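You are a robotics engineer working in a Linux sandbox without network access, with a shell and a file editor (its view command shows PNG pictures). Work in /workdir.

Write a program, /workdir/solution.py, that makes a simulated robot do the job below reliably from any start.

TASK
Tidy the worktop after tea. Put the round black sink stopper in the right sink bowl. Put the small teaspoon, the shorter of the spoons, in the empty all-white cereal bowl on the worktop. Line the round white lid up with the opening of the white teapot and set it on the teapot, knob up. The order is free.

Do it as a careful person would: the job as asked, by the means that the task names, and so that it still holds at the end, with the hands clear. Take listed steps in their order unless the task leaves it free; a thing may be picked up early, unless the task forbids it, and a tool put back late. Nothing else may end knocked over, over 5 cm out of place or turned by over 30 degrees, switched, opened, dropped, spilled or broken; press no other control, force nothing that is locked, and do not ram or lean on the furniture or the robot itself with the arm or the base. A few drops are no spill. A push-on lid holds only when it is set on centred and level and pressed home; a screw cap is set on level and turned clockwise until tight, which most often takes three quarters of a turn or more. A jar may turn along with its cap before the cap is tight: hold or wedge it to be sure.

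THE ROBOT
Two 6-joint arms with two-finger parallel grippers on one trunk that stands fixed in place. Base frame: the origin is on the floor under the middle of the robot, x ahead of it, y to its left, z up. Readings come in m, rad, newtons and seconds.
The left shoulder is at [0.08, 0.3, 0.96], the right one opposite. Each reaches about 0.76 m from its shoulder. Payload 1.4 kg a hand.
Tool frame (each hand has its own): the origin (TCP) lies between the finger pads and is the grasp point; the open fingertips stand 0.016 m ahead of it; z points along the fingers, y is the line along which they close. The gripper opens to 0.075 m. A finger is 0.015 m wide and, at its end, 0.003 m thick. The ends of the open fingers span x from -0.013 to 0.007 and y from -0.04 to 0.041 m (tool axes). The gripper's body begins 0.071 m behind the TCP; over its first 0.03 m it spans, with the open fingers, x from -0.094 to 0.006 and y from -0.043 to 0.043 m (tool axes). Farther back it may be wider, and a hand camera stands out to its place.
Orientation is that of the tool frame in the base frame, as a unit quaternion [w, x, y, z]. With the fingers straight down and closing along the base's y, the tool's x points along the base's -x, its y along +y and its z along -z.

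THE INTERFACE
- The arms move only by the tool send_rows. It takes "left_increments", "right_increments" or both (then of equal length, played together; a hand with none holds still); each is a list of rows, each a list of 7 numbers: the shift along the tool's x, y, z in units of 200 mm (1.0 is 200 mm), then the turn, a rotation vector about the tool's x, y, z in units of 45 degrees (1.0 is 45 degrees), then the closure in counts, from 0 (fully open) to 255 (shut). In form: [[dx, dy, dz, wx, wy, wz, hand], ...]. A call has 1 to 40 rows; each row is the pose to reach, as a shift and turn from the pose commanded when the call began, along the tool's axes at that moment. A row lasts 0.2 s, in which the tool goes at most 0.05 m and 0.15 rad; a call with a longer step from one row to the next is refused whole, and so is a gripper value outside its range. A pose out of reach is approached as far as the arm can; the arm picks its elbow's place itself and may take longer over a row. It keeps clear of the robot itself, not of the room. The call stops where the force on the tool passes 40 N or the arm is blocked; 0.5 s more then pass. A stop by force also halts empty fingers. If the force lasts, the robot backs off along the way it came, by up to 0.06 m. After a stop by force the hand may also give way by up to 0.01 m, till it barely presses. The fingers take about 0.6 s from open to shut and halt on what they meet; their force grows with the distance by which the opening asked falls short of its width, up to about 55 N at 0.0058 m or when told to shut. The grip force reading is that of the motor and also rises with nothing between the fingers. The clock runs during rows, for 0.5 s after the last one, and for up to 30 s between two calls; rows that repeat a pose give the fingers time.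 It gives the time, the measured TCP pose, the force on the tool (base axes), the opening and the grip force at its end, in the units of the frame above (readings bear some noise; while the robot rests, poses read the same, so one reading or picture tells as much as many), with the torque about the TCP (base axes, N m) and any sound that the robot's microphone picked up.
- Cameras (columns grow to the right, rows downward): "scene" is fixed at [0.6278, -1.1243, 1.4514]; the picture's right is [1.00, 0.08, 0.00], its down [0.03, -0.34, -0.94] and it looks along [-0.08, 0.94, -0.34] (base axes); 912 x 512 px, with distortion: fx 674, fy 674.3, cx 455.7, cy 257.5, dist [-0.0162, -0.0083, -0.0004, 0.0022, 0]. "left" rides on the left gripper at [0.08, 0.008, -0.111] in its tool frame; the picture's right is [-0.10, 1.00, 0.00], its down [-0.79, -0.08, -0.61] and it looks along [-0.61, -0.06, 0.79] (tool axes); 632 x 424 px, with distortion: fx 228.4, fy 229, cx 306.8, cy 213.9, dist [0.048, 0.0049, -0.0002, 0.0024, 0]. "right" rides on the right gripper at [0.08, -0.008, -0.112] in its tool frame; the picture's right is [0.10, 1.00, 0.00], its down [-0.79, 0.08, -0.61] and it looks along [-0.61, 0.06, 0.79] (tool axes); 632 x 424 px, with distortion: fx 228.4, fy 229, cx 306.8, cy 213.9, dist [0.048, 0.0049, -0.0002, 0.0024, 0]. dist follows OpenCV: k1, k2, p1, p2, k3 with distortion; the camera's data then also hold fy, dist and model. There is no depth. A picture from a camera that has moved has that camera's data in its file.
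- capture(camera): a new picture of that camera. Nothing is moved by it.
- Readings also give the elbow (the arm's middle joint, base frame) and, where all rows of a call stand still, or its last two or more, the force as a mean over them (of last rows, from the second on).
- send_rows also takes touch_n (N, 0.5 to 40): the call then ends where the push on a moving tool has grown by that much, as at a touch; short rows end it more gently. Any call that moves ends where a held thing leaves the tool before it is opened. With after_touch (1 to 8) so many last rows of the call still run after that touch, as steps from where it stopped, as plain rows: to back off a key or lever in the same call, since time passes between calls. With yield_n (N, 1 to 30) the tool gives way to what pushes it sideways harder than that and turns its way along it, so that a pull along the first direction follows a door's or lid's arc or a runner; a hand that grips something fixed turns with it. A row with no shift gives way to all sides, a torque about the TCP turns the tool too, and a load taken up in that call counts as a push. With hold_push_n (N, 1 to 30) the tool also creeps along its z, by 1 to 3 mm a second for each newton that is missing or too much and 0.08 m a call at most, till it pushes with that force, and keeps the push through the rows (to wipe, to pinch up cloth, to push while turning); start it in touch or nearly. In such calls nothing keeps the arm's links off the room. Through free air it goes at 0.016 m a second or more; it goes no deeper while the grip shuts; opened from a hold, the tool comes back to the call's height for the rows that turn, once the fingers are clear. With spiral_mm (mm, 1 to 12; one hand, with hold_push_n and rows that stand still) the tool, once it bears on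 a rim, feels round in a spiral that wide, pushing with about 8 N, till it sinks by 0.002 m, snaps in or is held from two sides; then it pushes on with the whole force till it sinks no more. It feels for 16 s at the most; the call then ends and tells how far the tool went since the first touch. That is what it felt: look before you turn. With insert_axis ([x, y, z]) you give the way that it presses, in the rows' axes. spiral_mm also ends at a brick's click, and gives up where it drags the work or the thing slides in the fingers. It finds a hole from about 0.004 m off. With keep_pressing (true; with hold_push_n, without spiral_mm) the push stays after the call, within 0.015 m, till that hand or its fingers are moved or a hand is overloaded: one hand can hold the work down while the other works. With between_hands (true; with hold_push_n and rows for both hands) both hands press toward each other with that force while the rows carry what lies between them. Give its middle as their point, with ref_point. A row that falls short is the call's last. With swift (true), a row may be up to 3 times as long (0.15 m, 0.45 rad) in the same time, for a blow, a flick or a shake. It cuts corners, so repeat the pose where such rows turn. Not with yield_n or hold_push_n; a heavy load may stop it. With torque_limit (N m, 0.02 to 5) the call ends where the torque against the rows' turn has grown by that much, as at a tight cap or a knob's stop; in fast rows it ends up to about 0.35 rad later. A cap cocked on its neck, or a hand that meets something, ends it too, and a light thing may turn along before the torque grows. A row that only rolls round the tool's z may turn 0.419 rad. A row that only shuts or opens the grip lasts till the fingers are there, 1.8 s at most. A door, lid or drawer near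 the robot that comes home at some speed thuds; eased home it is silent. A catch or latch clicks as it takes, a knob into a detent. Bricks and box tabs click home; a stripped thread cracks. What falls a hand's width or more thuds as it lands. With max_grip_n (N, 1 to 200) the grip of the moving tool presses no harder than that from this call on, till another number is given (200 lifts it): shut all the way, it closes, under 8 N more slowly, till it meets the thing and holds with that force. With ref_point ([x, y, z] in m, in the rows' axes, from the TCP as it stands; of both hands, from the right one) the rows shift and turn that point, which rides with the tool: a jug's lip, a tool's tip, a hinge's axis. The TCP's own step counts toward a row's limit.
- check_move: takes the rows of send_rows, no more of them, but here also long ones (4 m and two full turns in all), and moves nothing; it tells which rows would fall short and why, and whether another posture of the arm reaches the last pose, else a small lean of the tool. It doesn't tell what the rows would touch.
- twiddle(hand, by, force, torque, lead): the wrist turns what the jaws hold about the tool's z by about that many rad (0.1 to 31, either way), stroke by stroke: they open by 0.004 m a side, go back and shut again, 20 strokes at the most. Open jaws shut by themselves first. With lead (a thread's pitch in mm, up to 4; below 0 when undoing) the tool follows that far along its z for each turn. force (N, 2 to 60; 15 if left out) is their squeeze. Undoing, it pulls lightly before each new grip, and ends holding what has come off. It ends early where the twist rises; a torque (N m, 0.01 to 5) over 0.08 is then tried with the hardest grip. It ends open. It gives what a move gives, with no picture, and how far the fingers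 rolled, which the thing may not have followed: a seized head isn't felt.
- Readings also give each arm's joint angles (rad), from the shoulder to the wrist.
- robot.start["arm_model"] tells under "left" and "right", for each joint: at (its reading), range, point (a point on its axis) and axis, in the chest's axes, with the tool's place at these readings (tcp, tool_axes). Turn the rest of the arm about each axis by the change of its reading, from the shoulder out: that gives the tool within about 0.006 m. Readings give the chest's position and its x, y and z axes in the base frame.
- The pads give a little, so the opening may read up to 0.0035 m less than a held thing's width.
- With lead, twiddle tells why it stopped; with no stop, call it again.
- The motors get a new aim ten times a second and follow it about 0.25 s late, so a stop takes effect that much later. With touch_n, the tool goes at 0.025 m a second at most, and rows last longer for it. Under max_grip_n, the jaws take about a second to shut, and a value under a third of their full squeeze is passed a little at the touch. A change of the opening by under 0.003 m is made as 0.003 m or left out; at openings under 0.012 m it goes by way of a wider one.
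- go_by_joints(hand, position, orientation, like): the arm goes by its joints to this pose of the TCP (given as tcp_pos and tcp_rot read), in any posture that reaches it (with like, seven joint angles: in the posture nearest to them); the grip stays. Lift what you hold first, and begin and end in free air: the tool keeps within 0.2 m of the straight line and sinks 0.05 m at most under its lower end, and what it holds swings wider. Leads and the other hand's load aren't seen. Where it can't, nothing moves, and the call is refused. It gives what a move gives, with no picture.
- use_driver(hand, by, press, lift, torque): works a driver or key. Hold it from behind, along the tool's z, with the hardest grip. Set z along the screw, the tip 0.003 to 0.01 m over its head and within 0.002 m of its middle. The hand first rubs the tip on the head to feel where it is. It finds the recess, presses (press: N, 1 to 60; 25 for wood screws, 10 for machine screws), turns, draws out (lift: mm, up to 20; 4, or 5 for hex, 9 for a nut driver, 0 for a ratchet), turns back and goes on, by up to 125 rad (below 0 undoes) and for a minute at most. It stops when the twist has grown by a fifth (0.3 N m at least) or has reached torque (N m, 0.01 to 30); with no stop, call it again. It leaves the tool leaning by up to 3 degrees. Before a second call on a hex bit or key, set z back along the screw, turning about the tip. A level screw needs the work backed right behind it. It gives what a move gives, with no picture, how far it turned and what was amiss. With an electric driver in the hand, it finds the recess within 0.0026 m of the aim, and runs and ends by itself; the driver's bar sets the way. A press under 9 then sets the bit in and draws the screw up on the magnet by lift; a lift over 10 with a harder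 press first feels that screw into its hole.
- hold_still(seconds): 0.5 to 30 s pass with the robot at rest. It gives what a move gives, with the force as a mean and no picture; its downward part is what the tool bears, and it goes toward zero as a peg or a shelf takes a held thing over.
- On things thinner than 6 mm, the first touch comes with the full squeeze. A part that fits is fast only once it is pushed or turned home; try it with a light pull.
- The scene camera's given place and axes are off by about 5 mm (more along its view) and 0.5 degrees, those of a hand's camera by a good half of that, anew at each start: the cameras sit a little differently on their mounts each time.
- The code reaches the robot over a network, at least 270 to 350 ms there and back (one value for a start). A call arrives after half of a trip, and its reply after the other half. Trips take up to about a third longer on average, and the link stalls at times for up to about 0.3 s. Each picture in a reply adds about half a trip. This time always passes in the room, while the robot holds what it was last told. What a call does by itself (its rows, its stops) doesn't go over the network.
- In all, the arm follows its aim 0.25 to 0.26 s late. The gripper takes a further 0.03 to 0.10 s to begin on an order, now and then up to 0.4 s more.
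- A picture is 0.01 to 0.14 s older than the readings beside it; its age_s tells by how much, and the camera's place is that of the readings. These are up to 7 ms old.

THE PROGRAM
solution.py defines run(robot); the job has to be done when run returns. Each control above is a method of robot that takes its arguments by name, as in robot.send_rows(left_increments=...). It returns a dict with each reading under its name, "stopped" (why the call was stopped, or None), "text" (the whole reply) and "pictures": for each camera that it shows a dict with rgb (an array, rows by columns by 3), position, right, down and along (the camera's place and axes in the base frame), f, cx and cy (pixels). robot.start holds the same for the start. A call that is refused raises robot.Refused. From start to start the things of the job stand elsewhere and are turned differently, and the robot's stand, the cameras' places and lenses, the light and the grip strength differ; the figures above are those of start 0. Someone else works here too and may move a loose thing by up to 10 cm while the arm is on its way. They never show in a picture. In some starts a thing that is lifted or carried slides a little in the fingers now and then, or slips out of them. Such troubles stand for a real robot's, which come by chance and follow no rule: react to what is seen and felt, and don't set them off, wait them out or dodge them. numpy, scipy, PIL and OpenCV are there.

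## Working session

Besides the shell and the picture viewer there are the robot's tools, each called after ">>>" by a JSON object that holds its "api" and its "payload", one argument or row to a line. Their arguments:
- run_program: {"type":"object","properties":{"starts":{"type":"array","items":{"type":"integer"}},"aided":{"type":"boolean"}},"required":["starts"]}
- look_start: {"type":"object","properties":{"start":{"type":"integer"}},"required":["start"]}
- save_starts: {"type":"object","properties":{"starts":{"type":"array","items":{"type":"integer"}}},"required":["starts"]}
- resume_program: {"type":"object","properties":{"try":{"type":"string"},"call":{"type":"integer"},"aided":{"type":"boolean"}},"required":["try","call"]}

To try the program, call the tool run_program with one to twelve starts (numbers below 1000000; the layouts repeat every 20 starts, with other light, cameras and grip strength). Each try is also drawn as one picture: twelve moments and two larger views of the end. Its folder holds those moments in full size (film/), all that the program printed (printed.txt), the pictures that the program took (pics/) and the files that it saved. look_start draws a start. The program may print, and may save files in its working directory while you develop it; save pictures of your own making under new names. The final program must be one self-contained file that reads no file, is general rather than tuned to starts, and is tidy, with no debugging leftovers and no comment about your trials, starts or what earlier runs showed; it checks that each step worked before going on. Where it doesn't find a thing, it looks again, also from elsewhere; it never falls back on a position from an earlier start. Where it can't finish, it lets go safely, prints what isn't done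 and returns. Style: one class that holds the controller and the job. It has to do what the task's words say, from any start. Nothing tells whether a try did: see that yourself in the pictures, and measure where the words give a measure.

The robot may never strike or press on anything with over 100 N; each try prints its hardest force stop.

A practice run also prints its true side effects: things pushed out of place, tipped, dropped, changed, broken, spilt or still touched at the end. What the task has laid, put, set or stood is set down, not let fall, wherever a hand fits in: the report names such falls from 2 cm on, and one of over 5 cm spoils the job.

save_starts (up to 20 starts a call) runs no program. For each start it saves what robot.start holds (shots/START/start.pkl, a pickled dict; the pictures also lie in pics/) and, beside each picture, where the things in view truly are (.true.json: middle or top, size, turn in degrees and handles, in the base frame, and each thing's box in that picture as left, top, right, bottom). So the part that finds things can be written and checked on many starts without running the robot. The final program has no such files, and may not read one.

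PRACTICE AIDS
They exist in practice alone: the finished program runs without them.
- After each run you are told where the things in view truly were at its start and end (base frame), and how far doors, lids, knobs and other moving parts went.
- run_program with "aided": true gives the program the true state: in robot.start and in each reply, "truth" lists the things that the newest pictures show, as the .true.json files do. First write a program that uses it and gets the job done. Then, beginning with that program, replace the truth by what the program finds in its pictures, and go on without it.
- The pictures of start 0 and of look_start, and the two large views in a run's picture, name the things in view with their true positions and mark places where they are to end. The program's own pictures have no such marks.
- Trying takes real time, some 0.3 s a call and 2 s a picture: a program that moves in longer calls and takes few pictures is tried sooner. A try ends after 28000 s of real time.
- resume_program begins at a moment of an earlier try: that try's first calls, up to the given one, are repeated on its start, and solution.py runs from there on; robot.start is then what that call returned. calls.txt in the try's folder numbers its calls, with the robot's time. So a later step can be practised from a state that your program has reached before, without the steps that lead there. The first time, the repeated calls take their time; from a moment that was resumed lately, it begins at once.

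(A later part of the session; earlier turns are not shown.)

```bash
cd /workdir/dev; cat p1_geometry.py p2_vision.py
```

```text
"""Tidy the worktop after tea: stopper into the right sink bowl, teaspoon into the cereal bowl, lid onto the teapot.

Things are found in the hand cameras by their known shapes. The same sightings calibrate the arms' joint
offsets. Every grasp is chosen by searching for poses that are in reach and clear of the room.
Units are metres and radians; places are in the base frame unless they are said to be in the tool frame.
"""
from types import SimpleNamespace as Record

import cv2
import numpy as np
from scipy.optimize import least_squares
from scipy.sparse.csgraph import dijkstra
from scipy.spatial.transform import Rotation

UP = np.array([0.0, 0.0, 1.0])
OPEN = 0.075

# The arm: turret, upper arm, forearm, wrist and tool, each in its own frame; and the joint ranges that are used.
LINKS = np.array([[.02, 0, 0], [0, 0, .264], [-.06, 0, .245], [0, 0, .074], [.044, 0, .1664]])
LOWEST = np.array([-1.5, -0.9, 0.55, -1.48, 0.15, -2.0])
HIGHEST = np.array([1.5, 1.9, 2.8, 1.48, 2.99, 2.0])
# Rows of balls that wrap the arm: link, first centre and radius, last centre and radius, number of balls.
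ARM_HULL = [(1, [0, 0, 0, .05], [0, 0, -.2, .04], 5), (2, [0, 0, 0, .034], [0, 0, -.24, .034], 9),
            (3, [0, 0, -.04, .034], [-.06, 0, 0, .036], 3), (4, [-.044, 0, -.11, .032], [-.044, 0, -.17, .032], 3),
            (4, [-.01, -.028, -.087, .019], [-.01, .028, -.087, .019], 3),
            (4, [-.078, -.028, -.087, .019], [-.078, .028, -.087, .019], 3),
            (4, [.01, 0, -.119, .01], [.06, 0, -.119, .01], 4), (4, [.086, -.008, -.119, .016], [.086, .008, -.119, .016], 2)]
FINGER_HULL = [(4, [.001, .002, .01, .005], [-.006, .016, -.06, .015], 6), (4, [-.012, .002, 0, .006], [-.082, .012, -.06, .014], 6)]
# A finger's outline as its camera sees it, and the corners that hide the view, in the tool frame with y from the pad.
FINGER_OUTLINE = np.array([[-.044, .0015, -.03], [-.019, .0002, 0], [-.006, .0003, .016], [.0052, .0003, .016],
                           [.0052, .003, .016], [.006, .0045, .005], [.006, .0061, -.006], [.006, .0105, -.02], [.006, .0192, -.04]])
FINGER_ROOT = np.array([[.006, 0, -.07], [.006, .026, -.052], [.006, .02, -.07], [-.095, 0, -.055], [-.095, .02, -.06]])
PALM = np.array([[x, y, z] for x in (-.095, .009) for y in (-.046, .046) for z in (-.066, -.11)])
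# Joint angles of the right arm for the first look round and for waiting; the left arm mirrors them.
SURVEY = np.array([[.3, -.3, 1.45, 1.35, 1.57, 0], [-.15, .4, 1.15, 1.35, .66, 1.7],
                   [.45, .25, 1.1, 1.25, 1.57, 0], [.85, .35, 1.25, 1.3, 2.45, -1.65]])
PARKED = np.array([-.35, -.35, 1.75, 1.35, 1.57, 0])

# The kitchen: heights, and places measured from the middle of the right sink bowl.
TOP, SINK_FLOOR = 0.91, 0.686
FRONT_EDGE = -0.295
FIXTURES = np.array([[[-.2, -1.5, 0], [.5, -.745, 1.02]], [[.1, -1.5, 0], [.6, -.5, 1.04]],
                     [[.18, -1.5, 0], [.6, 1, .95]], [[.22, -1.5, 0], [.6, 1, 1.3]], [[.03, .09, 1.1], [.3, .25, 1.35]]])

# Turned things as (radius, height) profiles.
PROFILES = {
    "stopper": np.array([[.034, 0], [.0435, .0135], [.0437, .0162], [.043, .017]]),
    "lid": np.array([[.036, 0], [.0425, .0085], [.0427, .0105], [.0422, .0112], [.0343, .0154], [.0255, .0195], [.0117, .0228]]),
    "bowl": np.array([[.026, 0], [.04, .0112], [.0542, .021], [.0662, .0378], [.0716, .0534], [.0747, .0659], [.0745, .068]]),
    "teapot": np.array([[.0426, .0005], [.0504, .0088], [.0599, .0255], [.0673, .041], [.0708, .0606], [.0682, .0775],
                        [.0635, .0943], [.0579, .1055], [.0478, .1112], [.0435, .1164], [.0413, .1188]])}


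def unit(vectors):
    return vectors / (np.linalg.norm(vectors, axis=-1, keepdims=True) + 1e-12)


def level(angle):
    return np.stack([np.cos(angle), np.sin(angle), np.zeros_like(angle)], -1)


def grid(*axes):
    """Every combination of the given values, one to a row."""
    return np.stack(np.meshgrid(*axes, indexing="ij"), -1).reshape(-1, len(axes))


def about(axis, angle):
    """Rotation matrices about the x, y or z axis (0, 1, 2)."""
    i, j = (axis + 1) % 3, (axis + 2) % 3
    out = np.zeros(np.shape(angle) + (3, 3))
    out[..., axis, axis] = 1
    out[..., i, i] = out[..., j, j] = np.cos(angle)
    out[..., j, i], out[..., i, j] = np.sin(angle), -np.sin(angle)
    return out


def attitude(heading, tilt, lean=0.0):
    """The tool pointing down, tilted up toward the heading and leant sideways."""
    return about(2, heading) @ about(0, lean) @ about(1, np.pi - tilt)


def mirrored(arm, joints):
    return joints if arm.name == "right" else joints * [-1, 1, 1, 1, -1, -1] + [0, 0, 0, 0, np.pi, 0]


def link_frames(arm, joints):
    """Far end and orientation of each link."""
    q = np.moveaxis(joints, -1, 0)
    turret = about(2, q[0])
    rots = [turret] + [turret @ about(1, pitch) for pitch in np.cumsum(q[1:4], 0)]
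    rots.append(rots[-1] @ about(0, q[4] - np.pi / 2) @ about(2, q[5]))
    return arm.base + np.cumsum([rot @ link for rot, link in zip(rots, LINKS)], 0), rots


def tool_pose(arm, joints):
    ends, rots = link_frames(arm, joints)
    return ends[-1], rots[-1]


def solve_joints(arm, pos, rot):
    """Joint angles for tool poses, elbow up. Out of reach, the elbow comes out straight and so under its range."""
    hub = pos - rot @ LINKS[4] - arm.base
    swivel = np.arctan2(hub[..., 1], hub[..., 0])
    local = about(2, -swivel) @ rot
    pitch = np.arctan2(local[..., 0, 2], local[..., 2, 2]) % (2 * np.pi)
    _, upper, fore, wrist, _ = LINKS[:, 2] + 1j * LINKS[:, 0]
    span = hub[..., 2] + 1j * (np.hypot(hub[..., 0], hub[..., 1]) - LINKS[0, 0]) - wrist * np.exp(1j * pitch)
    cosine = (abs(span) ** 2 - abs(upper) ** 2 - abs(fore) ** 2) / (2 * abs(upper * fore))
    elbow = np.arccos(np.clip(cosine, -1, 1)) - np.angle(fore)
    shoulder = np.angle(span / (upper + fore * np.exp(1j * elbow)))
    return np.stack([swivel, shoulder, elbow, pitch - shoulder - elbow, np.arccos(np.clip(local[..., 1, 2], -1, 1)),
                     np.arctan2(local[..., 1, 0], local[..., 1, 1])], -1)


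def slack(arm, joints):
    """How far the joints are inside their ranges; below zero a pose is out of reach."""
    return np.minimum(joints - arm.offsets - LOWEST, HIGHEST - joints + arm.offsets).min(-1)


def project(view, points):
    seen = (points - view.pos) @ view.axes.T
    depth = np.maximum(seen[..., 2], 1e-3)
    x, y = np.clip(seen[..., 0] / depth, -3, 3), np.clip(seen[..., 1] / depth, -3, 3)
    k1, k2, p1, p2, k3 = view.dist
    r = x * x + y * y
    stretch = 1 + r * (k1 + r * (k2 + r * k3))
    return np.stack([view.fx * (x * stretch + 2 * p1 * x * y + p2 * (r + 2 * x * x)) + view.cx,
                     view.fy * (y * stretch + p1 * (r + 2 * y * y) + 2 * p2 * x * y) + view.cy], -1)


def sample(image, pixels):
    """The image's values at any array of pixel places; zero outside it."""
    flat = pixels.reshape(-1, 2).astype(np.float32)
    padded = np.concatenate([flat, np.zeros((-len(flat) % 1024, 2), np.float32)]).reshape(-1, 1024, 2)
    values = cv2.remap(image, padded, None, cv2.INTER_LINEAR, borderMode=cv2.BORDER_CONSTANT)
    return values.reshape(-1, *image.shape[2:])[:len(flat)].reshape(*pixels.shape[:-1], *image.shape[2:])
from p1_geometry import *

# The worktop's cut-out round the right sink bowl, from its middle.
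CUT_OUT = np.pad([[-.186, .2], [-.186, .12], [-.186, .04], [-.1854, -.03], [-.1835, -.072], [-.177, -.112], [-.164, -.1395],
                  [-.144, -.1625], [-.12, -.1755], [-.075, -.183], [.005, -.185], [.075, -.179], [.1145, -.172], [.144, -.158],
                  [.168, -.133], [.182, -.102], [.189, -.062], [.19, .023]], ((0, 0), (0, 1)))
# Round edges: radius and height of a ring, how far the edge lies outside that ring, on which side it is darker,
# and from which angle to which it shows, counted from the camera's side. They are the stopper's dish, the teapot's
# mouth from above and its rim from the side, the lid from below, and the seam under the lid on the teapot.
ARCS = {"dish": np.array([[.0213, .0123, 0, -1, -3.05, 3.05], [.0379, .016, 0, 1, -3.05, 3.05]]),
        "mouth": np.array([[.0416, .1162, -.0027, -1, -3.05, 3.05]]),
        "rim": np.array([[.0411, .1162, -.0027, -1, -1.5, 1.5], [.0403, .1162, .0027, 1, 1.2, 5.08]]),
        "underside": np.array([[.0351, .0015, -.0014, -1, -1.5, 1.5], [.0351, .0015, .0014, -1, 1.2, 5.08],
                               [.0412, .0076, .0015, -1, .6, 1.8], [.0412, .0076, .0015, -1, -1.8, -.6]]),
        "seam": np.array([[.0412, .0095, .0015, 1, -1.6, 1.6]])}
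DARK = ("stopper", "sink", "worktop", "fingers", "underside", "dish")
UPRIGHT = np.eye(3)


def place_camera(view):
    """Work out where the camera truly stood from the motors' angles and the arm's calibration."""
    arm = view.arm
    view.tcp, view.tool = tool_pose(arm, view.motors + arm.offsets)
    view.pos = view.tcp + view.tool @ (view.seat + arm.mount[:3])
    view.axes = view.facing @ cv2.Rodrigues(arm.mount[3:])[0] @ view.tool.T


def both_fingers(points, opening):
    one = points + [0, opening / 2, 0]
    return [one, one * [1, -1, 1]]


def make_view(arm, picture, pose, opening):
    """A hand camera's picture with its place on the tool, as a grey image and as one that sets white off from beige."""
    pos, rot = pose
    rgb = cv2.GaussianBlur(picture["rgb"].astype(np.float32), (0, 0), 0.7)
    balanced = rgb / np.median(rgb[:len(rgb) // 2], axis=(0, 1))
    view = Record(arm=arm, motors=solve_joints(arm, pos, rot), opening=opening, rgb=balanced,
                  white=2 * balanced[..., 2] + 0.5 * balanced[..., 1] - 1.5 * balanced[..., 0], grey=balanced.mean(-1),
                  seat=(picture["position"] - pos) @ rot, dist=picture["dist"],
                  facing=np.array([picture["right"], picture["down"], picture["along"]]) @ rot,
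                  fx=picture["f"], fy=picture["fy"], cx=picture["cx"], cy=picture["cy"])
    place_camera(view)
    return view


def open_part(view, bodies=()):
    """A mask of what the gripper and the given bodies leave in sight."""
    mask = np.pad(np.ones(np.subtract(view.grey.shape, 6), np.float32), 3)
    gripper = both_fingers(np.vstack([FINGER_OUTLINE, FINGER_ROOT]), view.opening) + [PALM]
    for points in [view.tcp + part @ view.tool.T for part in gripper] + list(bodies):
        hull = cv2.convexHull(np.rint(project(view, points)).astype(np.int32))
        cv2.fillConvexPoly(mask, hull, 0)
        cv2.polylines(mask, [hull], True, 0, 6)
    return mask


def along(corners, per_side):
    """Points along a polygonal line, and its direction at each."""
    steps = (np.arange((len(corners) - 1) * per_side) + 0.5) / per_side
    side = steps.astype(int)
    way = corners[side + 1] - corners[side]
    return corners[side] + (steps - side)[:, None] * way, unit(way)


def circle(radius, height, count=24):
    return radius * level((np.arange(count) + 0.5) * 2 * np.pi / count) + height * UP


def solid(name, place):
    return np.vstack([circle(radius, height) for radius, height in PROFILES[name]]) + place


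def silhouette(profile, eye, count):
    """Outline points and outward normals of a convex turned shape, seen from one or many places in its own frame."""
    radius, height = profile.T
    sight = unit(UP * height.mean() - eye)
    across = unit(np.cross(sight, UP + [1e-6, 0, 0]))
    steep = np.abs(sight[..., 2:])
    flat = np.minimum(1, steep + np.ptp(height) / (2 * radius.max()) * np.sqrt(1 - steep ** 2) + 0.03)
    angle = (np.arange(count)[:, None] + 0.5) * 2 * np.pi / count
    normal = out = unit(across * flat * np.cos(angle) + np.cross(across, sight) * np.sin(angle))
    for _ in range(3):
        spoke = normal * [1, 1, 0]
        best = (np.linalg.norm(spoke, axis=-1, keepdims=True) * radius + normal[..., 2:] * height).argmax(-1)[..., None]
        points = unit(spoke) * radius[best] + UP * height[best]
        normal = out - sight * (((points - eye) * out).sum(-1) / ((points - eye) * sight).sum(-1))[..., None]
    return points, unit(normal)


def arcs(table, eye, count):
    """Outline points of rounded rims, seen from one or many places in their own frame, and the way to the darker side."""
    pieces = [np.linspace(row, row[[0, 1, 2, 3, 5, 4]], int(count * (row[5] - row[4]) / 8)) for row in table]
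    radius, height, tube, side, angle, _ = np.vstack(pieces).T[..., None]
    spoke = level(np.arctan2(eye[..., 1], eye[..., 0]) + angle[:, 0])
    core = radius * spoke + height * UP
    outward = unit(np.cross(np.cross(UP, spoke), eye - core))
    outward *= np.sign(eye[..., 2:] - height)
    return core + tube * outward, side * outward


def contour(name, view, place, rot=UPRIGHT, count=72):
    """Points on the edges that a thing shows to the camera, with the way to each edge's darker side."""
    place = place[..., None, :]
    eye = (view.pos - place) @ rot
    if name == "fingers":
        (points, ways), (others, other_ways) = (along(side, 4) for side in both_fingers(FINGER_OUTLINE, view.opening))
        points = np.vstack([points, others])
        darker = unit(np.cross(points - eye, np.vstack([ways, -other_ways])))
    elif name in ("sink", "worktop"):
        lines = [along(CUT_OUT, count // 16), along(np.array([[FRONT_EDGE, -.72, 0], [FRONT_EDGE, .2, 0]]), count)]
        points, ways = lines[0] if name == "sink" else np.concatenate(lines, 1)
        darker = unit(np.cross(eye - points, ways))
    elif name in ARCS:
        points, darker = arcs(ARCS[name], eye, count)
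    else:
        points, darker = silhouette(PROFILES[name], eye, count)
        darker = -darker if name in DARK else darker
        if name == "teapot" and view.pos[2] > TOP + 0.22:
            points, darker = np.concatenate([(points, darker), arcs(ARCS["mouth"], eye, count)], -2)
    back = np.swapaxes(rot, -1, -2)
    return place + points @ back, darker @ back


def brightness(name, view):
    return view.grey if name in DARK else view.white


def contrast(name, view, mask, width, place, rot=UPRIGHT):
    """How well the contour parts bright from dark, -1 to 1 at each point that is in sight; and which those are."""
    points, darker = contour(name, view, place, rot, 32)
    pixels = project(view, np.stack([points - width * darker, points + width * darker]))
    bright, dark = sample(brightness(name, view), pixels)
    seen = sample(mask, pixels).min(0) > 0.99
    return seen * np.tanh((bright - dark) / (0.06 * (abs(bright) + abs(dark)) + 0.02)), seen


def find_edges(name, view, mask, reach, place, rot):
    """The nearest clear edge across each contour point: its pixel, the way across it, whether found, whether in sight."""
    points, darker = contour(name, view, place, rot)
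    pixels = project(view, points)
    tangent = unit(project(view, points + 1e-3 * unit(np.cross(darker, points - view.pos))) - pixels)
    across = tangent[:, ::-1] * [1, -1]
    across *= np.sign(((project(view, points + 1e-3 * darker) - pixels) * across).sum(-1))[:, None]
    steps = np.arange(-reach - 1, reach + 1.01, 0.25)
    line = pixels[:, None] + steps[:, None] * across[:, None]
    values = np.mean([sample(brightness(name, view), line + shift * tangent[:, None]) for shift in (-1, 0, 1)], 0)
    drop = (values[:, :-8] - values[:, 8:]) / (abs(values[:, :-8]) + abs(values[:, 8:]) + 0.2).mean(1, keepdims=True)
    best = (drop / (1 + (steps[4:-4] / (1.5 * reach)) ** 2)).argmax(1)
    rows = np.arange(len(best))
    near = np.clip(best[:, None] + np.arange(-3, 4), 0, drop.shape[1] - 1)
    best = near[rows, drop[rows[:, None], near].argmax(1)]
    seen = (sample(mask, line) > 0.99).all(1)
    found = seen & (drop[rows, best] > 0.01) & (best > 0) & (best < drop.shape[1] - 1)
    return line[rows, best + 4], across, found, seen


def refine(name, view, mask, place, rot=UPRIGHT, reach=6, shift=0.03, turn=0.01):
    """Fit a thing's contour to the picture's edges, letting it shift and turn by about so much."""
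    prior = np.diag(np.repeat([shift, turn], 3) ** -2.0)
    change, blur = np.zeros(6), max(1, 0.0013 * view.fx / np.linalg.norm(place - view.pos)) if name in PROFILES else 1
    for reach in np.geomspace(reach, 2 * blur, 4):
        turned = Rotation.from_rotvec(change[3:]).as_matrix() @ rot
        edges, across, found, seen = find_edges(name, view, mask, reach, place + change[:3], turned)
        weights = found / 0.5 ** 2
        for _ in range(4):
            trials = change + 2e-4 * np.eye(7, 6, -1)
            points = contour(name, view, place + trials[:, :3], Rotation.from_rotvec(trials[:, 3:]).as_matrix() @ rot)[0]
            misses = ((project(view, points) - edges) * across).sum(-1)
            slope = (misses[1:] - misses[0]) / 2e-4
            sureness = (slope * weights) @ slope.T
            step = -np.linalg.solve(sureness + prior, (slope * weights) @ misses[0] + prior @ change)
            change, miss = change + step, misses[0] + step @ slope
            weights = found / 0.5 ** 2 / (1 + (miss / (0.25 * reach)) ** 2)
    place, rot = place + change[:3], Rotation.from_rotvec(change[3:]).as_matrix() @ rot
    parted, tested = contrast(name, view, mask, 0.004 if name in PROFILES or name in ("sink", "worktop") else 0.001, place, rot)
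    quality = (found & (abs(miss) < 0.8 * blur)).sum() / max(seen.sum(), 1) * parted.sum() / max(tested.sum(), 1)
    return Record(name=name, view=view, eye=view.pos, axes=view.axes, place=place, rot=rot, sureness=sureness,
                  seen=seen.mean(), quality=quality, worth=quality * np.sqrt(seen.mean()))


def detect(name, view, mask, places, width, rot=UPRIGHT, turn=0.01):
    """The best fit of a thing among candidate places that lie about a width apart, or None if none is good."""
    if name in PROFILES:
        pixels = project(view, places + rot @ UP * PROFILES[name][:, 1].mean())
        places = places[((pixels > 0) & (pixels < mask.shape[::-1])).all(1)]
    if not len(places):
        return None
    scores = np.concatenate([contrast(name, view, mask, width, part, rot)[0].mean(-1)
                             for part in np.array_split(places, len(places) // 3000 + 1)])
    fits = []
    while len(fits) < 3 and scores.max() > 0.1:
        place = places[scores.argmax()]
        scores[np.linalg.norm(places - place, axis=1) < 3 * width] = -1
        for size in width * np.array([0.7, 0.5, 0.35, 0.35]) if name in PROFILES else []:
            trials = place + size * grid(*[[0, -1, 1]] * 3)
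            place = trials[contrast(name, view, mask, size, trials, rot)[0].mean(-1).argmax()]
        reach = np.clip(1.2 * width * view.fx / np.linalg.norm(place - view.pos), 3, 10)
        fits.append(refine(name, view, mask, place, rot, reach, turn=turn))
    good = [fit for fit in fits if fit.seen > (0.2 if name == "worktop" else 0.4) and fit.quality > 0.38
            and np.linalg.norm(places - fit.place, axis=1).min() < 0.012 + 2 * width]
    return max(good, key=lambda fit: fit.worth, default=None)


def true_place(fit):
    """Where a fit lies under the present calibration."""
    return fit.view.pos + (fit.place - fit.eye) @ fit.axes.T @ fit.view.axes


def calibrate(arms, sightings):
    """Find the joint offsets and camera mounts with which all sightings of a thing meet, upright on the worktop."""
    keys = list(dict.fromkeys(fit.key for fit in sightings))
    views = list({id(fit.view): fit.view for fit in sightings}.values())
    which = [keys.index(fit.key) for fit in sightings]
    eye, axes, place, rot, sureness = (np.array([vars(fit)[field] for fit in sightings])
                                       for field in ("eye", "axes", "place", "rot", "sureness"))
    spread = 2 * np.linalg.inv(sureness + 4 * np.eye(6)) + np.diag([0, 0, 0, 1, 1, 1]) * 0.006 ** 2
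    ray = place - eye
    spread[:, :3, :3] += (0.012 ** 2 * ray[:, :, None] * ray[:, None]
                          + (0.0007 + 0.002 * np.linalg.norm(ray, axis=1))[:, None, None] ** 2 * np.eye(3))
    weights = np.linalg.inv(np.linalg.cholesky(spread))
    doubt = np.r_[np.radians([1.5, 1.5, 2, 2.5, 2.5, 3]), [0.0015] * 3, np.radians([0.4] * 3)]
    usual = np.array([np.r_[np.zeros(6), arm.finger_shift, np.zeros(3)] for arm in arms])

    def landmarks(values):
        return np.c_[values[24:].reshape(-1, 2) / 100, np.full(len(keys), TOP)]

    def misses(values, softness):
        for arm, own in zip(arms, usual + values[:24].reshape(2, 12) * doubt):
            arm.offsets, arm.mount = own[:6], own[6:]
        for view in views:
            place_camera(view)
        back = axes.transpose(0, 2, 1) @ [fit.view.axes for fit in sightings]
        rays = landmarks(values)[which] - [fit.view.pos for fit in sightings]
        skew = back @ rot.transpose(0, 2, 1)
        errors = np.c_[(back @ rays[..., None])[..., 0] - ray, (skew - skew.transpose(0, 2, 1))[:, [2, 0, 1], [1, 2, 0]] / 2]
        errors = (weights @ errors[..., None])[..., 0]
        size = (errors ** 2).sum(1, keepdims=True) / softness ** 2 + 1e-9
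        return np.r_[values[:24], (errors * np.sqrt(np.log1p(size) / size)).ravel()]

    spots = np.array([np.median([true_place(fit) for fit in sightings if fit.key == key], 0) for key in keys])
    values = np.r_[(([np.r_[arm.offsets, arm.mount] for arm in arms] - usual) / doubt).ravel(), 100 * spots[:, :2].ravel()]
    for softness in (8, 2.5):
        values = least_squares(misses, values, method="lm", xtol=1e-4, ftol=1e-4, args=(softness,)).x
    misses(values, softness)
    return dict(zip(keys, landmarks(values)))


def find_mount(arm, views):
    """How far the camera sits from its given place, going by where it sees its own fingers."""
    shifts = grid(*[np.arange(-0.009, 0.0091, 0.001)] * 3)
    whole = np.ones_like(views[0].grey)
    scores = sum(contrast("fingers", view, whole, 0.001, view.tcp + shifts @ view.tool.T, view.tool)[0].sum(-1) for view in views)
    fits = [refine("fingers", view, whole, view.tcp + view.tool @ shifts[scores.argmax()], view.tool, 2.5, 0.003, 1e-5) for view in views]
    weights = [fit.rot.T @ fit.sureness[:3, :3] @ fit.rot * fit.quality ** 4 + np.eye(3) for fit in fits]
    arm.finger_shift = np.linalg.solve(sum(weights), sum(w @ ((fit.view.tcp - fit.place) @ fit.rot) for w, fit in zip(weights, fits)))
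    arm.mount = np.r_[arm.finger_shift, np.zeros(3)]
```

```bash
cd /workdir/dev; cat p3_marks.py p4_room.py; cat devtail.py build.py patch_cock.py vw.py
```

```text
from p2_vision import *

# The teaspoon from its handle's end to its head's tip: distance from its middle, half width, height.
SPOON = np.array([[-.066, .003, .002], [-.055, .003, .002], [-.043, .003, .003], [-.03, .002, .004], [-.018, .002, .007],
                  [-.006, .002, .01], [.006, .002, .012], [.018, .002, .012],
                  [.03, .007, .01], [.039, .011, .009], [.048, .012, .009], [.057, .01, .009], [.065, .005, .009]])
YAWS = np.radians(np.arange(0, 360, 6))


def busyness(view):
    """From 0 on the smooth worktop to 1 on edges and glints."""
    shade = np.log(view.grey + 0.1)
    slope = cv2.GaussianBlur(np.hypot(cv2.Sobel(shade, -1, 1, 0), cv2.Sobel(shade, -1, 0, 1)), (0, 0), 0.8) ** 2
    return slope / (slope + 9 * np.median(slope) + 0.01)


def spoon_match(views, masks, places, rots):
    """At each pose, how much busier the pictures are on the spoon than on the even worktop beside it and beyond its ends."""
    inner = np.stack([SPOON * [1, side, 1] for side in (-1, 0, 1)], 1)
    outer = np.stack([(SPOON + [0, gap, 0]) * [1, side, 1] for side, gap in ((-1, .012), (1, .012))], 1)
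    ends = np.array([[-.082, 0, .002], [-.09, 0, .002], [.082, 0, .009], [.09, 0, .009]])
    points = places[:, None] + np.vstack([inner.reshape(-1, 3), outer.reshape(-1, 3), ends]) @ rots.transpose(0, 2, 1)
    total, weight = 0, 0.5
    for view, mask in zip(views, masks):
        busy, grey, seen = np.moveaxis(sample(np.dstack([busyness(view), view.grey, mask]), project(view, points)), -1, 0)
        sides = grey[:, 39:65].reshape(-1, 13, 2) + 0.05
        busy[:, 39:65] += np.clip(0.7 - sides / sides.max(-1, keepdims=True), 0, 0.5).reshape(-1, 26) * 2
        seen = seen * (0.4 / np.linalg.norm(places - view.pos, axis=1, keepdims=True)) ** 3
        total, weight = total + busy * seen, weight + seen
    busy, unseen = total / weight, 0.5 / weight
    on = busy[:, :39].reshape(-1, 13, 3).mean(-1) + 0.3 * unseen[:, :39].reshape(-1, 13, 3).mean(-1)
    beside = (busy + 0.3 * unseen)[:, 39:]
    ridge = on - beside[:, :26].reshape(-1, 13, 2).mean(-1)
    handle, head = ridge[:, :8].mean(-1), ridge[:, 8:].mean(-1)
    return (handle + head + np.minimum(handle, head)) / 3 - 0.2 * beside[:, 26:].mean(-1)


def detect_spoon(views, masks, places):
    """The teaspoon's best pose on the worktop, from candidate places about 8 mm apart."""
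    def match(poses):
        return spoon_match(views, masks, np.c_[poses[:, :2], np.full(len(poses), TOP)], about(2, poses[:, 2]))

    middles = places + 0.009 * UP
    busy = np.max([sample(cv2.dilate(busyness(view), np.ones((5, 5))) * mask, project(view, middles)) for view, mask in zip(views, masks)], 0)
    places = places[np.argsort(-busy)[:1200]]
    poses = np.c_[np.repeat(places[:, :2], len(YAWS) // 2, 0), np.tile(YAWS[::2], len(places))]
    scores = np.concatenate([match(part) for part in np.array_split(poses, len(poses) // 4000 + 1)])
    poses = poses[np.argsort(-scores)[:40]]
    for size in (1, 1, 0.5, 0.5, 0.25, 0.25):
        trials = poses[:, None] + size * grid(*[[-1, 0, 1]] * 3) * [0.004, 0.004, 0.08]
        scores = match(trials.reshape(-1, 3)).reshape(len(poses), -1)
        poses = trials[np.arange(len(poses)), scores.argmax(1)]
    x, y, yaw = poses[scores.max(1).argmax()]
    return Record(place=np.array([x, y, TOP]), rot=about(2, yaw), quality=scores.max())


def filled(view, bowl):
    """Whether a picture shows something lying on the bowl's smooth floor."""
    disc = bowl + np.vstack([circle(radius, .008, int(2500 * radius)) for radius in np.arange(.003, .018, .002)])
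    at_rim = disc + (view.pos - disc) * 0.06 / (view.pos[2] - disc[:, 2:])
    pixels = project(view, disc[np.linalg.norm((at_rim - bowl)[:, :2], axis=1) < 0.066])
    return len(pixels) > len(disc) / 2 and sample(busyness(view) * open_part(view), pixels).mean() > 0.22


def direction(name, fits):
    """How a thing is turned, give or take half a turn: by the stopper's fin, or by the teapot's spout and handle."""
    rots, scores = about(2, YAWS / 2).transpose(0, 2, 1)[:, None], 0
    for fit in fits if name in ("stopper", "teapot") else []:
        view, place = fit.view, true_place(fit)
        if name == "stopper":
            patch = grid(np.arange(-.019, .0191, .002), np.arange(-.002, .0021, .001), [.0155])[:, None] + np.outer([0, -1, 1], [0, .0022, 0])
            shade = np.log(sample(view.grey, project(view, place + patch @ rots)) + 0.05).reshape(len(rots), -1, 5, 3)
            steps = shade[..., :1] - shade[..., 1:]
            score = np.tanh(np.maximum(steps.min(-1), -steps.max(-1)).clip(0) / 0.2).mean(1).max(1)
        else:
            line = np.array([[.085, 0, .05], [.1, 0, .07], [.11, 0, .085], [.12, 0, .1], [.095, 0, .09], [.115, 0, .065]])
            patch = np.vstack([line, line * [-1, 1, 1]])[:, None] + np.outer([0, -1, 1], [0, .028, 0])
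            white = sample(view.white, project(view, place + patch @ rots))
            score = np.tanh((white[..., :1] - white[..., 1:]).min(-1) / 0.2).mean(1)
        scores = scores + score * unit(view.pos - place)[2] ** 3 / np.linalg.norm(view.pos - place) ** 2
    return about(2, YAWS[np.argmax(scores)] / 2)
from p3_marks import *

# Things as rings round upright axes: distance along the thing, height, radius of the ring and of its tube.
BODIES = {
    "stopper": np.array([[0, .009, .036, .008], [0, .008, .02, .008], [0, .008, 0, .008]]),
    "lid": np.array([[0, .008, .035, .008], [0, .011, .02, .011], [0, .012, 0, .012], [0, .032, 0, .009]]),
    "bowl": np.array([[0, height + .002, .98 * radius, .003] for radius, height in [(0, 0), (.013, 0), *PROFILES["bowl"][:-1]]]),
    "teapot": np.array([[0, .058, .022, .05], [0, .092, .034, .028]] + [[side * reach, height, 0, size] for side in (-1, 1)
                       for reach, height, size in ((.085, .045, .025), (.105, .075, .022), (.122, .103, .014))]),
    "spoon": np.array([[a, height, 0, width + .002] for a, width, height in SPOON[::2]])}
# Where the fingers take each thing: how far along it, the height of the lowest fingertip corner, how far from the
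# TCP, the opening to come with, and the widths that show a good hold. Then the tool's attitudes to try, as heading,
# tilt and lean in degrees, the best tilt, and how much it costs to be askew, off that tilt and leaning.
GRIPS = {
    "stopper": Record(ahead=0, height=.003, depth=.016, opening=.024, widths=(.0007, .006), tilt=10, costs=(4, .5, 4),
                      attitudes=grid([-15, 0, 15, 165, 180, 195], np.arange(-15, 36, 10), [-12, 0, 12])),
    "spoon": Record(ahead=-.003, height=-.001, depth=.008, opening=.026, widths=(.0007, .008), tilt=15, costs=(3, .5, 40),
                    attitudes=grid([-24, -12, 0, 12, 24, 156, 168, 180, 192, 204], np.arange(-25, 66, 10), [-20, -10, -5, 0, 5, 10, 20])),
    "lid": Record(ahead=0, height=.026, depth=.006, opening=.05, widths=(.014, .022), tilt=82, costs=(0, 12, 0),
                  attitudes=grid(np.arange(0, 360, 10), [10, 25, 40, 55, 66, 74, 78, 82, 86, 90, 94], [0]))}
LID_SEAT = 0.11


def rings(name, place, rot):
    """A thing's rings as middle, radius and tube radius."""
    body = BODIES[name]
    return np.c_[place + (body[:, :2] @ rot.T[::2]), body[:, 2:]]


def balls_of(name, place, rot):
    """A thing as balls: centre and radius."""
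    around = np.vstack([circle(radius, height, 10 if radius else 1) + [ahead, 0, 0] for ahead, height, radius, _ in BODIES[name]])
    return np.c_[place + around @ rot.T, np.repeat(BODIES[name][:, 3], np.where(BODIES[name][:, 2] > 0, 10, 1))]


def hull(arm, joints, opening, load=None):
    """Balls that wrap the arm and what it holds: their centres for each set of joint angles, and their radii."""
    ends, rots = link_frames(arm, joints)
    rows = [(link, np.linspace(first, last, count)) for link, first, last, count in ARM_HULL]
    rows += [(link, (np.linspace(first, last, count) + [0, opening / 2, 0, 0]) * [1, side, 1, 1])
             for link, first, last, count in FINGER_HULL for side in (-1, 1)]
    rows += [(4, balls_of(load.name, load.place, load.rot))] if load else []
    centres = [ends[link][..., None, :] + balls[:, :3] @ np.swapaxes(rots[link], -1, -2) for link, balls in rows]
    return np.concatenate(centres, -2), np.concatenate([balls[:, 3] for _, balls in rows])


def box_distance(points, low, high):
    beyond = np.maximum(low - points, points - high)
    return np.linalg.norm(np.maximum(beyond, 0), axis=-1) + np.minimum(beyond.max(-1), 0)


def room_distance(points, sink):
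    """How far points are from the worktop, the sink's walls and floor, and the fixtures."""
    points = points - sink * [1, 1, 0]
    height = points[..., 2]
    inside = 0.1 - box_distance(points[..., :2], [-.086, -.085], [.09, .073]) - 0.24 * np.maximum(TOP - height, 0)
    basin = np.minimum(np.hypot(inside, np.maximum(height - TOP, 0)), height - SINK_FLOOR)
    distance = np.where(inside > 0, basin, box_distance(points, [FRONT_EDGE, -2, 0], [1, 2, TOP]))
    return np.min([distance] + [box_distance(points, low, high) for low, high in FIXTURES], 0)


def ring_distance(points, obstacles):
    distance = np.ones(points.shape[:-1])
    for x, y, z, radius, tube in obstacles:
        distance = np.minimum(distance, np.hypot(np.hypot(points[..., 0] - x, points[..., 1] - y) - radius, points[..., 2] - z) - tube)
    return distance


def grasps(name, thing):
    """Tool poses that take a thing, and how awkward each is."""
    grip = GRIPS[name]
    heading, tilt, lean = np.radians(grip.attitudes).T
    rot = attitude(heading, tilt, lean)
    pos = np.array([grip.ahead, 0, 0]) - grip.depth * rot[..., 2]
    pos[:, 2] = grip.height - (rot[:, 2] @ grid([-.006, .006], [-.008, .008], [.016]).T).min(-1)
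    faults = np.c_[np.sin(heading), tilt - np.radians(grip.tilt), lean]
    return Record(pos=thing.place + pos @ thing.rot.T, rot=thing.rot @ rot, cost=faults ** 2 @ grip.costs)


def held(name, thing, pos, rot):
    """A thing's pose in the frame of a tool that takes it. The pads bring it to their middle, and square a flat grip up."""
    load = Record(name=name, place=(thing.place - pos) @ rot * [1, 0, 1], rot=rot.T @ thing.rot)
    if name != "lid":
        length = unit(load.rot[:, 0] * [1, 0, 1])
        width = np.array([0, np.sign(load.rot[1, 1]), 0])
        load.rot = np.c_[length, width, np.cross(length, width)]
    return load


def flat(thing):
    """The pose in which a thing comes to lie on the worktop below its present one."""
    return Record(place=np.r_[thing.place[:2], TOP], rot=about(2, np.arctan2(thing.rot[1, 0], thing.rot[0, 0])))


def sink_berths(sink):
    """Poses for the stopper on the flat floor of the sink, and the heights above them that the way down passes."""
    x, y, turn, tilt, lean = grid([-.085, -.07, -.055], [-.04, 0, .04], np.arange(0, 6.2, np.pi / 12), [0, -.13, -.26], [-.13, 0, .13]).T
    lift = 0.034 * np.hypot(tilt, lean)
    return Record(place=sink * [1, 1, 0] + np.c_[x, y, SINK_FLOOR + lift], rot=about(1, tilt) @ about(0, lean) @ about(2, turn),
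                  cost=2 * np.hypot(tilt, lean) + 2 * abs(y) + 4 * abs(x + .085), heights=[0, .04], least_tilt=0.0)


def bowl_berths(bowl):
    """Poses for the spoon with its head down in the bowl and its handle on the rim."""
    turn, slope, roll = grid(np.arange(0, 6.2, np.pi / 12), np.radians([20, 27, 33, 40]), np.radians([-30, -15, 0, 15, 30])).T
    rot = about(2, turn) @ about(1, slope) @ about(0, roll)
    rim = bowl - 0.072 * level(turn) + 0.072 * UP
    return Record(place=rim + rot[..., 0] * (0.138 * np.cos(slope) - 0.066)[:, None], rot=rot,
                  cost=4 * (slope - np.radians(33)) ** 2 + roll ** 2, heights=[0, .03, .07], least_tilt=0.0)


def level_berths(place, least_tilt=0.0):
    """Poses for a round thing that is to stand level at a place."""
    turn = np.radians(np.arange(0, 360, 4))
    return Record(place=np.tile(place, (len(turn), 1)), rot=about(2, turn), cost=0 * turn, heights=[0, .016, .032], least_tilt=least_tilt)


def teapot_berths(teapot):
    """Poses for the lid in the teapot's opening. The hand has to lie nearly flat for its camera to see under the lid."""
    return level_berths(teapot + LID_SEAT * UP, least_tilt=np.radians(76))
import pickle, time, traceback, copy, sys
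np.set_printoptions(suppress=True, precision=3, linewidth=200)
NM={'stopper':'sink stopper','lid':'teapot lid','bowl':'cereal bowl','teapot':'teapot','spoon':'teaspoon','sink':'right sink bowl'}
TR=[]
def tr(*a): TR.append(' '.join(map(str,a)))
def callers(): return '/'.join(f.name for f in traceback.extract_stack() if f.name in vars(Tidier) and f.name not in('run','picture','attempt'))
class Spy:
    def __init__(s,r): s.r=r; s.start=r.start; s.Refused=r.Refused; s.n=0; s.pic=None; s.truth={}; s.calls=[]; s.last=None
    def __getattr__(s,k):
        def f(**a):
            o=getattr(s.r,k)(**a); s.n+=1
            if k=='capture': s.pic=o['pictures'][a['camera']]; s.last=o.get('truth')
            for t in (o.get('truth') or []) if k=='capture' else []:
                if 'centre' in t and t['name'] in NM.values():
                    old=s.truth.get(t['name']); s.truth[t['name']]=t
                    if old and np.linalg.norm(np.subtract(old['centre'],t['centre']))>.004 and not any(a.load and NM[a.load.name]==t['name'] for a in s.J.arms): tr(f'   [{s.n}] TRUTH',t['name'],old['centre'],'->',t['centre'],t['yaw'],t['tilt'])
            s.calls.append((k,callers(),{x:y for x,y in o.items() if x not in('pictures','text','arm_model','truth')}))
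            if o.get('stopped') or any('reach' in x for x in o): tr(f'   [{s.n}] STOP',callers(),o['stopped'],[(x,o[x]) for x in o if 'reach' in x])
            for x in o:
                if 'sound' in x or 'hear' in x: tr(f'   [{s.n}] SOUND',callers(),x,o[x])
            return o
        return f
def mm(v): return str((np.array(v)*1e3).round(1).tolist()).replace(' ','')
class Dev(Tidier):
    log=[]
    def say(s,*a): tr(f'[{s.robot.n}]',*a)
    def picture(s,arm):
        v=super().picture(arm)
        s.log.append(dict(cam=arm.name,pic=s.robot.pic,tag=callers(),n=s.robot.n,truth=s.robot.last,state={k:x for k,x in s.reading.items() if k not in('pictures','text','truth','arm_model')},
            offsets=arm.offsets.copy(),mount=arm.mount.copy(),things=copy.deepcopy(s.things),placed=copy.deepcopy(s.released),load=arm.load and Record(name=arm.load.name,place=arm.load.place.copy(),rot=arm.load.rot.copy()),sink=s.sink))
        return v
    def err(s,n):
        t=s.robot.truth.get(NM[n]); e=s.things[n]
        if not t: return f'{n} {e.place}'
        p=np.r_[t['centre'][:2],t['centre'][2]-t['size'][2]/2]+(.0044*level(np.radians(t['yaw'])) if n=='teapot' else 0)
        y=np.degrees(np.arctan2(e.rot[1,0],e.rot[0,0]))-t['yaw']-90*(n=='stopper'); m=360 if n=='spoon' else 180
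        return f'{n} e{((e.place-p)*1e3).round().astype(int).tolist()}'.replace(', ',',')+(f' yaw{(y+m/2)%m-m/2:.0f}' if n in('spoon','stopper','teapot') else '')
    def survey(s):
        super().survey(); s.say('survey',len(s.log),s.sink[:2],' | '.join(map(s.err,s.things)))
    def look(s,arm,w):
        old=dict(s.things); r=super().look(arm,w)
        for n in s.things:
            if n!=w and s.things[n] is not old[n]: s.say('OTHER',s.err(n),f'q{s.things[n].quality:.2f}')
        s.say('look',f'#{len(s.log)-1}',arm.name[0],*((s.err(w),f'q{getattr(s.things[w],"quality",0):.2f} d{np.linalg.norm(s.things[w].place-arm.view.pos):.2f}') if r else (w,'MISSED'))); return r
    def lower(s,arm,pos,rot):
        n=s.robot.n; r=super().lower(arm,pos,rot); s.say('lower',s.robot.n-n,mm(s.pose(arm)[0]-pos),'push',((tool_pose(arm,arm.aim+arm.offsets)[0]-s.pose(arm)[0])*1e3).round().astype(int),'F',np.round(s.reading[arm.name+'_contact_force']).astype(int)); return r
    def grip(s,arm,o):
        super().grip(arm,o)
        if o==0: s.say('grip',s.width(arm))
    def measure_lid(s,arm,view):
        a=arm.load.place; f=super().measure_lid(arm,view); s.say('lid in hand',f'#{len(s.log)-1}',*((mm(arm.load.place-a),f'pitch{np.degrees(np.arctan2(arm.load.rot[2,2],-arm.load.rot[0,2])):.0f} roll{np.degrees(arm.load.rot[1,2]):.0f}') if f else ('MISSED',))); return f
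    def locate(s,n,views):
        super().locate(n,views)
        if len(s.log)>8: s.say('locate',s.err(n) if n in s.things else n+' NONE')
    def attempt(s,*step):
        import io,contextlib
        b=io.StringIO()
        with contextlib.redirect_stdout(b): r=super().attempt(*step)
        if b.getvalue(): s.say('FAIL',b.getvalue().strip()); print(b.getvalue().strip())
        return r
_pin=pinpoint
def pinpoint(name,view,mask,place,*a,**k):
    f=_pin(name,view,mask,place,*a,**k)
    if name in('rim','seam') or (name=='dish' and place[2]<.8): tr('     ',name,*((f'q{f.quality:.2f}',mm(f.place-place),f'tilt{np.degrees(np.arccos(f.rot[2,2])):.1f}') if f else ('MISSED',)))
    return f
_fill=filled
def filled(v,b):
    r=_fill(v,b); tr('      filled',r,f's{unit(v.pos-b)[2]:.2f}'); return r
def run(robot):
    J=Dev(Spy(robot)); J.robot.J=J; t0=time.process_time()
    try: J.run()
    except Exception: traceback.print_exc(file=sys.stdout)
    J.say('end',J.reading['clock'],'cpu',round(time.process_time()-t0),'pics',len(J.log)); pickle.dump(J.log,open('log.pkl','wb')); pickle.dump(J.robot.calls,open('calls.pkl','wb')); open('trace.txt','w').write('\n'.join(TR)+'\n')
import sys,re
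parts=[open(f'/workdir/dev/{n}.py').read() for n in('p1_geometry','p2_vision','p3_marks','p4_room','p5_job')]
src=parts[0].rstrip()+''.join('\n\n\n'+re.sub(r'^from p\d\w+ import \*\n+','',p).rstrip() for p in parts[1:])+'\n'
if len(sys.argv)>1: src+='\n\n'+open('/workdir/dev/devtail.py').read()+(open(sys.argv[2]).read() if len(sys.argv)>2 else '')
open('/workdir/solution.py','w').write(src); compile(src,'solution.py','exec'); print(len(src.splitlines()),'lines')
import os
OFF={0:[.007,0,0],1:[-.007,0,0],2:[0,.007,0],3:[0,-.008,0]}[int(os.getcwd().split('start')[-1])%4]
class Dev(Dev):
    first=True
    def tidy(s,name,*a): return super().tidy(name,*a) if name=='lid' else True
    def bring_lid(s):
        if not s.first: return super().bring_lid()
        berths = teapot_berths(s.known("teapot").place)
        if not s.choose_grasp("lid", s.known("lid"), berths): s.bring_lid_nearer(berths)
        arm = s.take("lid", berths); berth=s.line_up(arm); s.first=False
        berth.pos=berth.pos+OFF; s.hover(berth); s.lower(arm,berth.pos+.007*UP,berth.rot); s.let_go(arm,berth.height)
# python vw.py cols scale run:idx[:name[:w:h]] ...   draws the program's estimate (or refit) of name
from data import *
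from p5_job import *
import functools
@functools.cache
def LL(run): return pickle.load(open(f'/workdir/runs/{run}/log.pkl','rb'))
def ent(run,i):
    e,v,T=entry(run,i,LL(run)); return e,v,T
def full(r): a,b=r.split('.'); return f'{int(a):03d}_start{b}'
def raw(e,sc): return cv2.resize(e['pic']['rgb'][...,::-1],None,fx=sc,fy=sc,interpolation=cv2.INTER_CUBIC if sc>1 else cv2.INTER_AREA)[::-1,::-1].copy()
if __name__=='__main__':
    cols,sc=int(sys.argv[1]),float(sys.argv[2]); ims=[]
    for a in sys.argv[3:]:
        a=a.split(':'); e,v,T=ent(full(a[0]),int(a[1])); im=raw(e,sc)
        if len(a)>2:
            n=a[2]; w,h=(int(a[3]),int(a[4])) if len(a)>3 else (200,160)
            if n=='tcp': p=v.tcp
            elif n in e['things']:
                p=e['things'][n].place
                if n in PROFILES:
                    f=detect(n,v,open_part(v),around(p,.02,.005),.005)
                    if f: im=draw(v,[f],sc,False); print(a,f'q{f.quality:.2f} seen{f.seen:.2f}',f.place-p,f.rot[:,2])
                    p=p+UP*PROFILES[n][:,1].mean()
            else: p=np.array(T[n]['centre'])
            im=crop(im,v,p,w,h,sc)
        cv2.putText(im,':'.join(a[:2]),(4,14),0,.45,(0,0,255),1); ims.append(im)
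    sheet(ims,cols)
```

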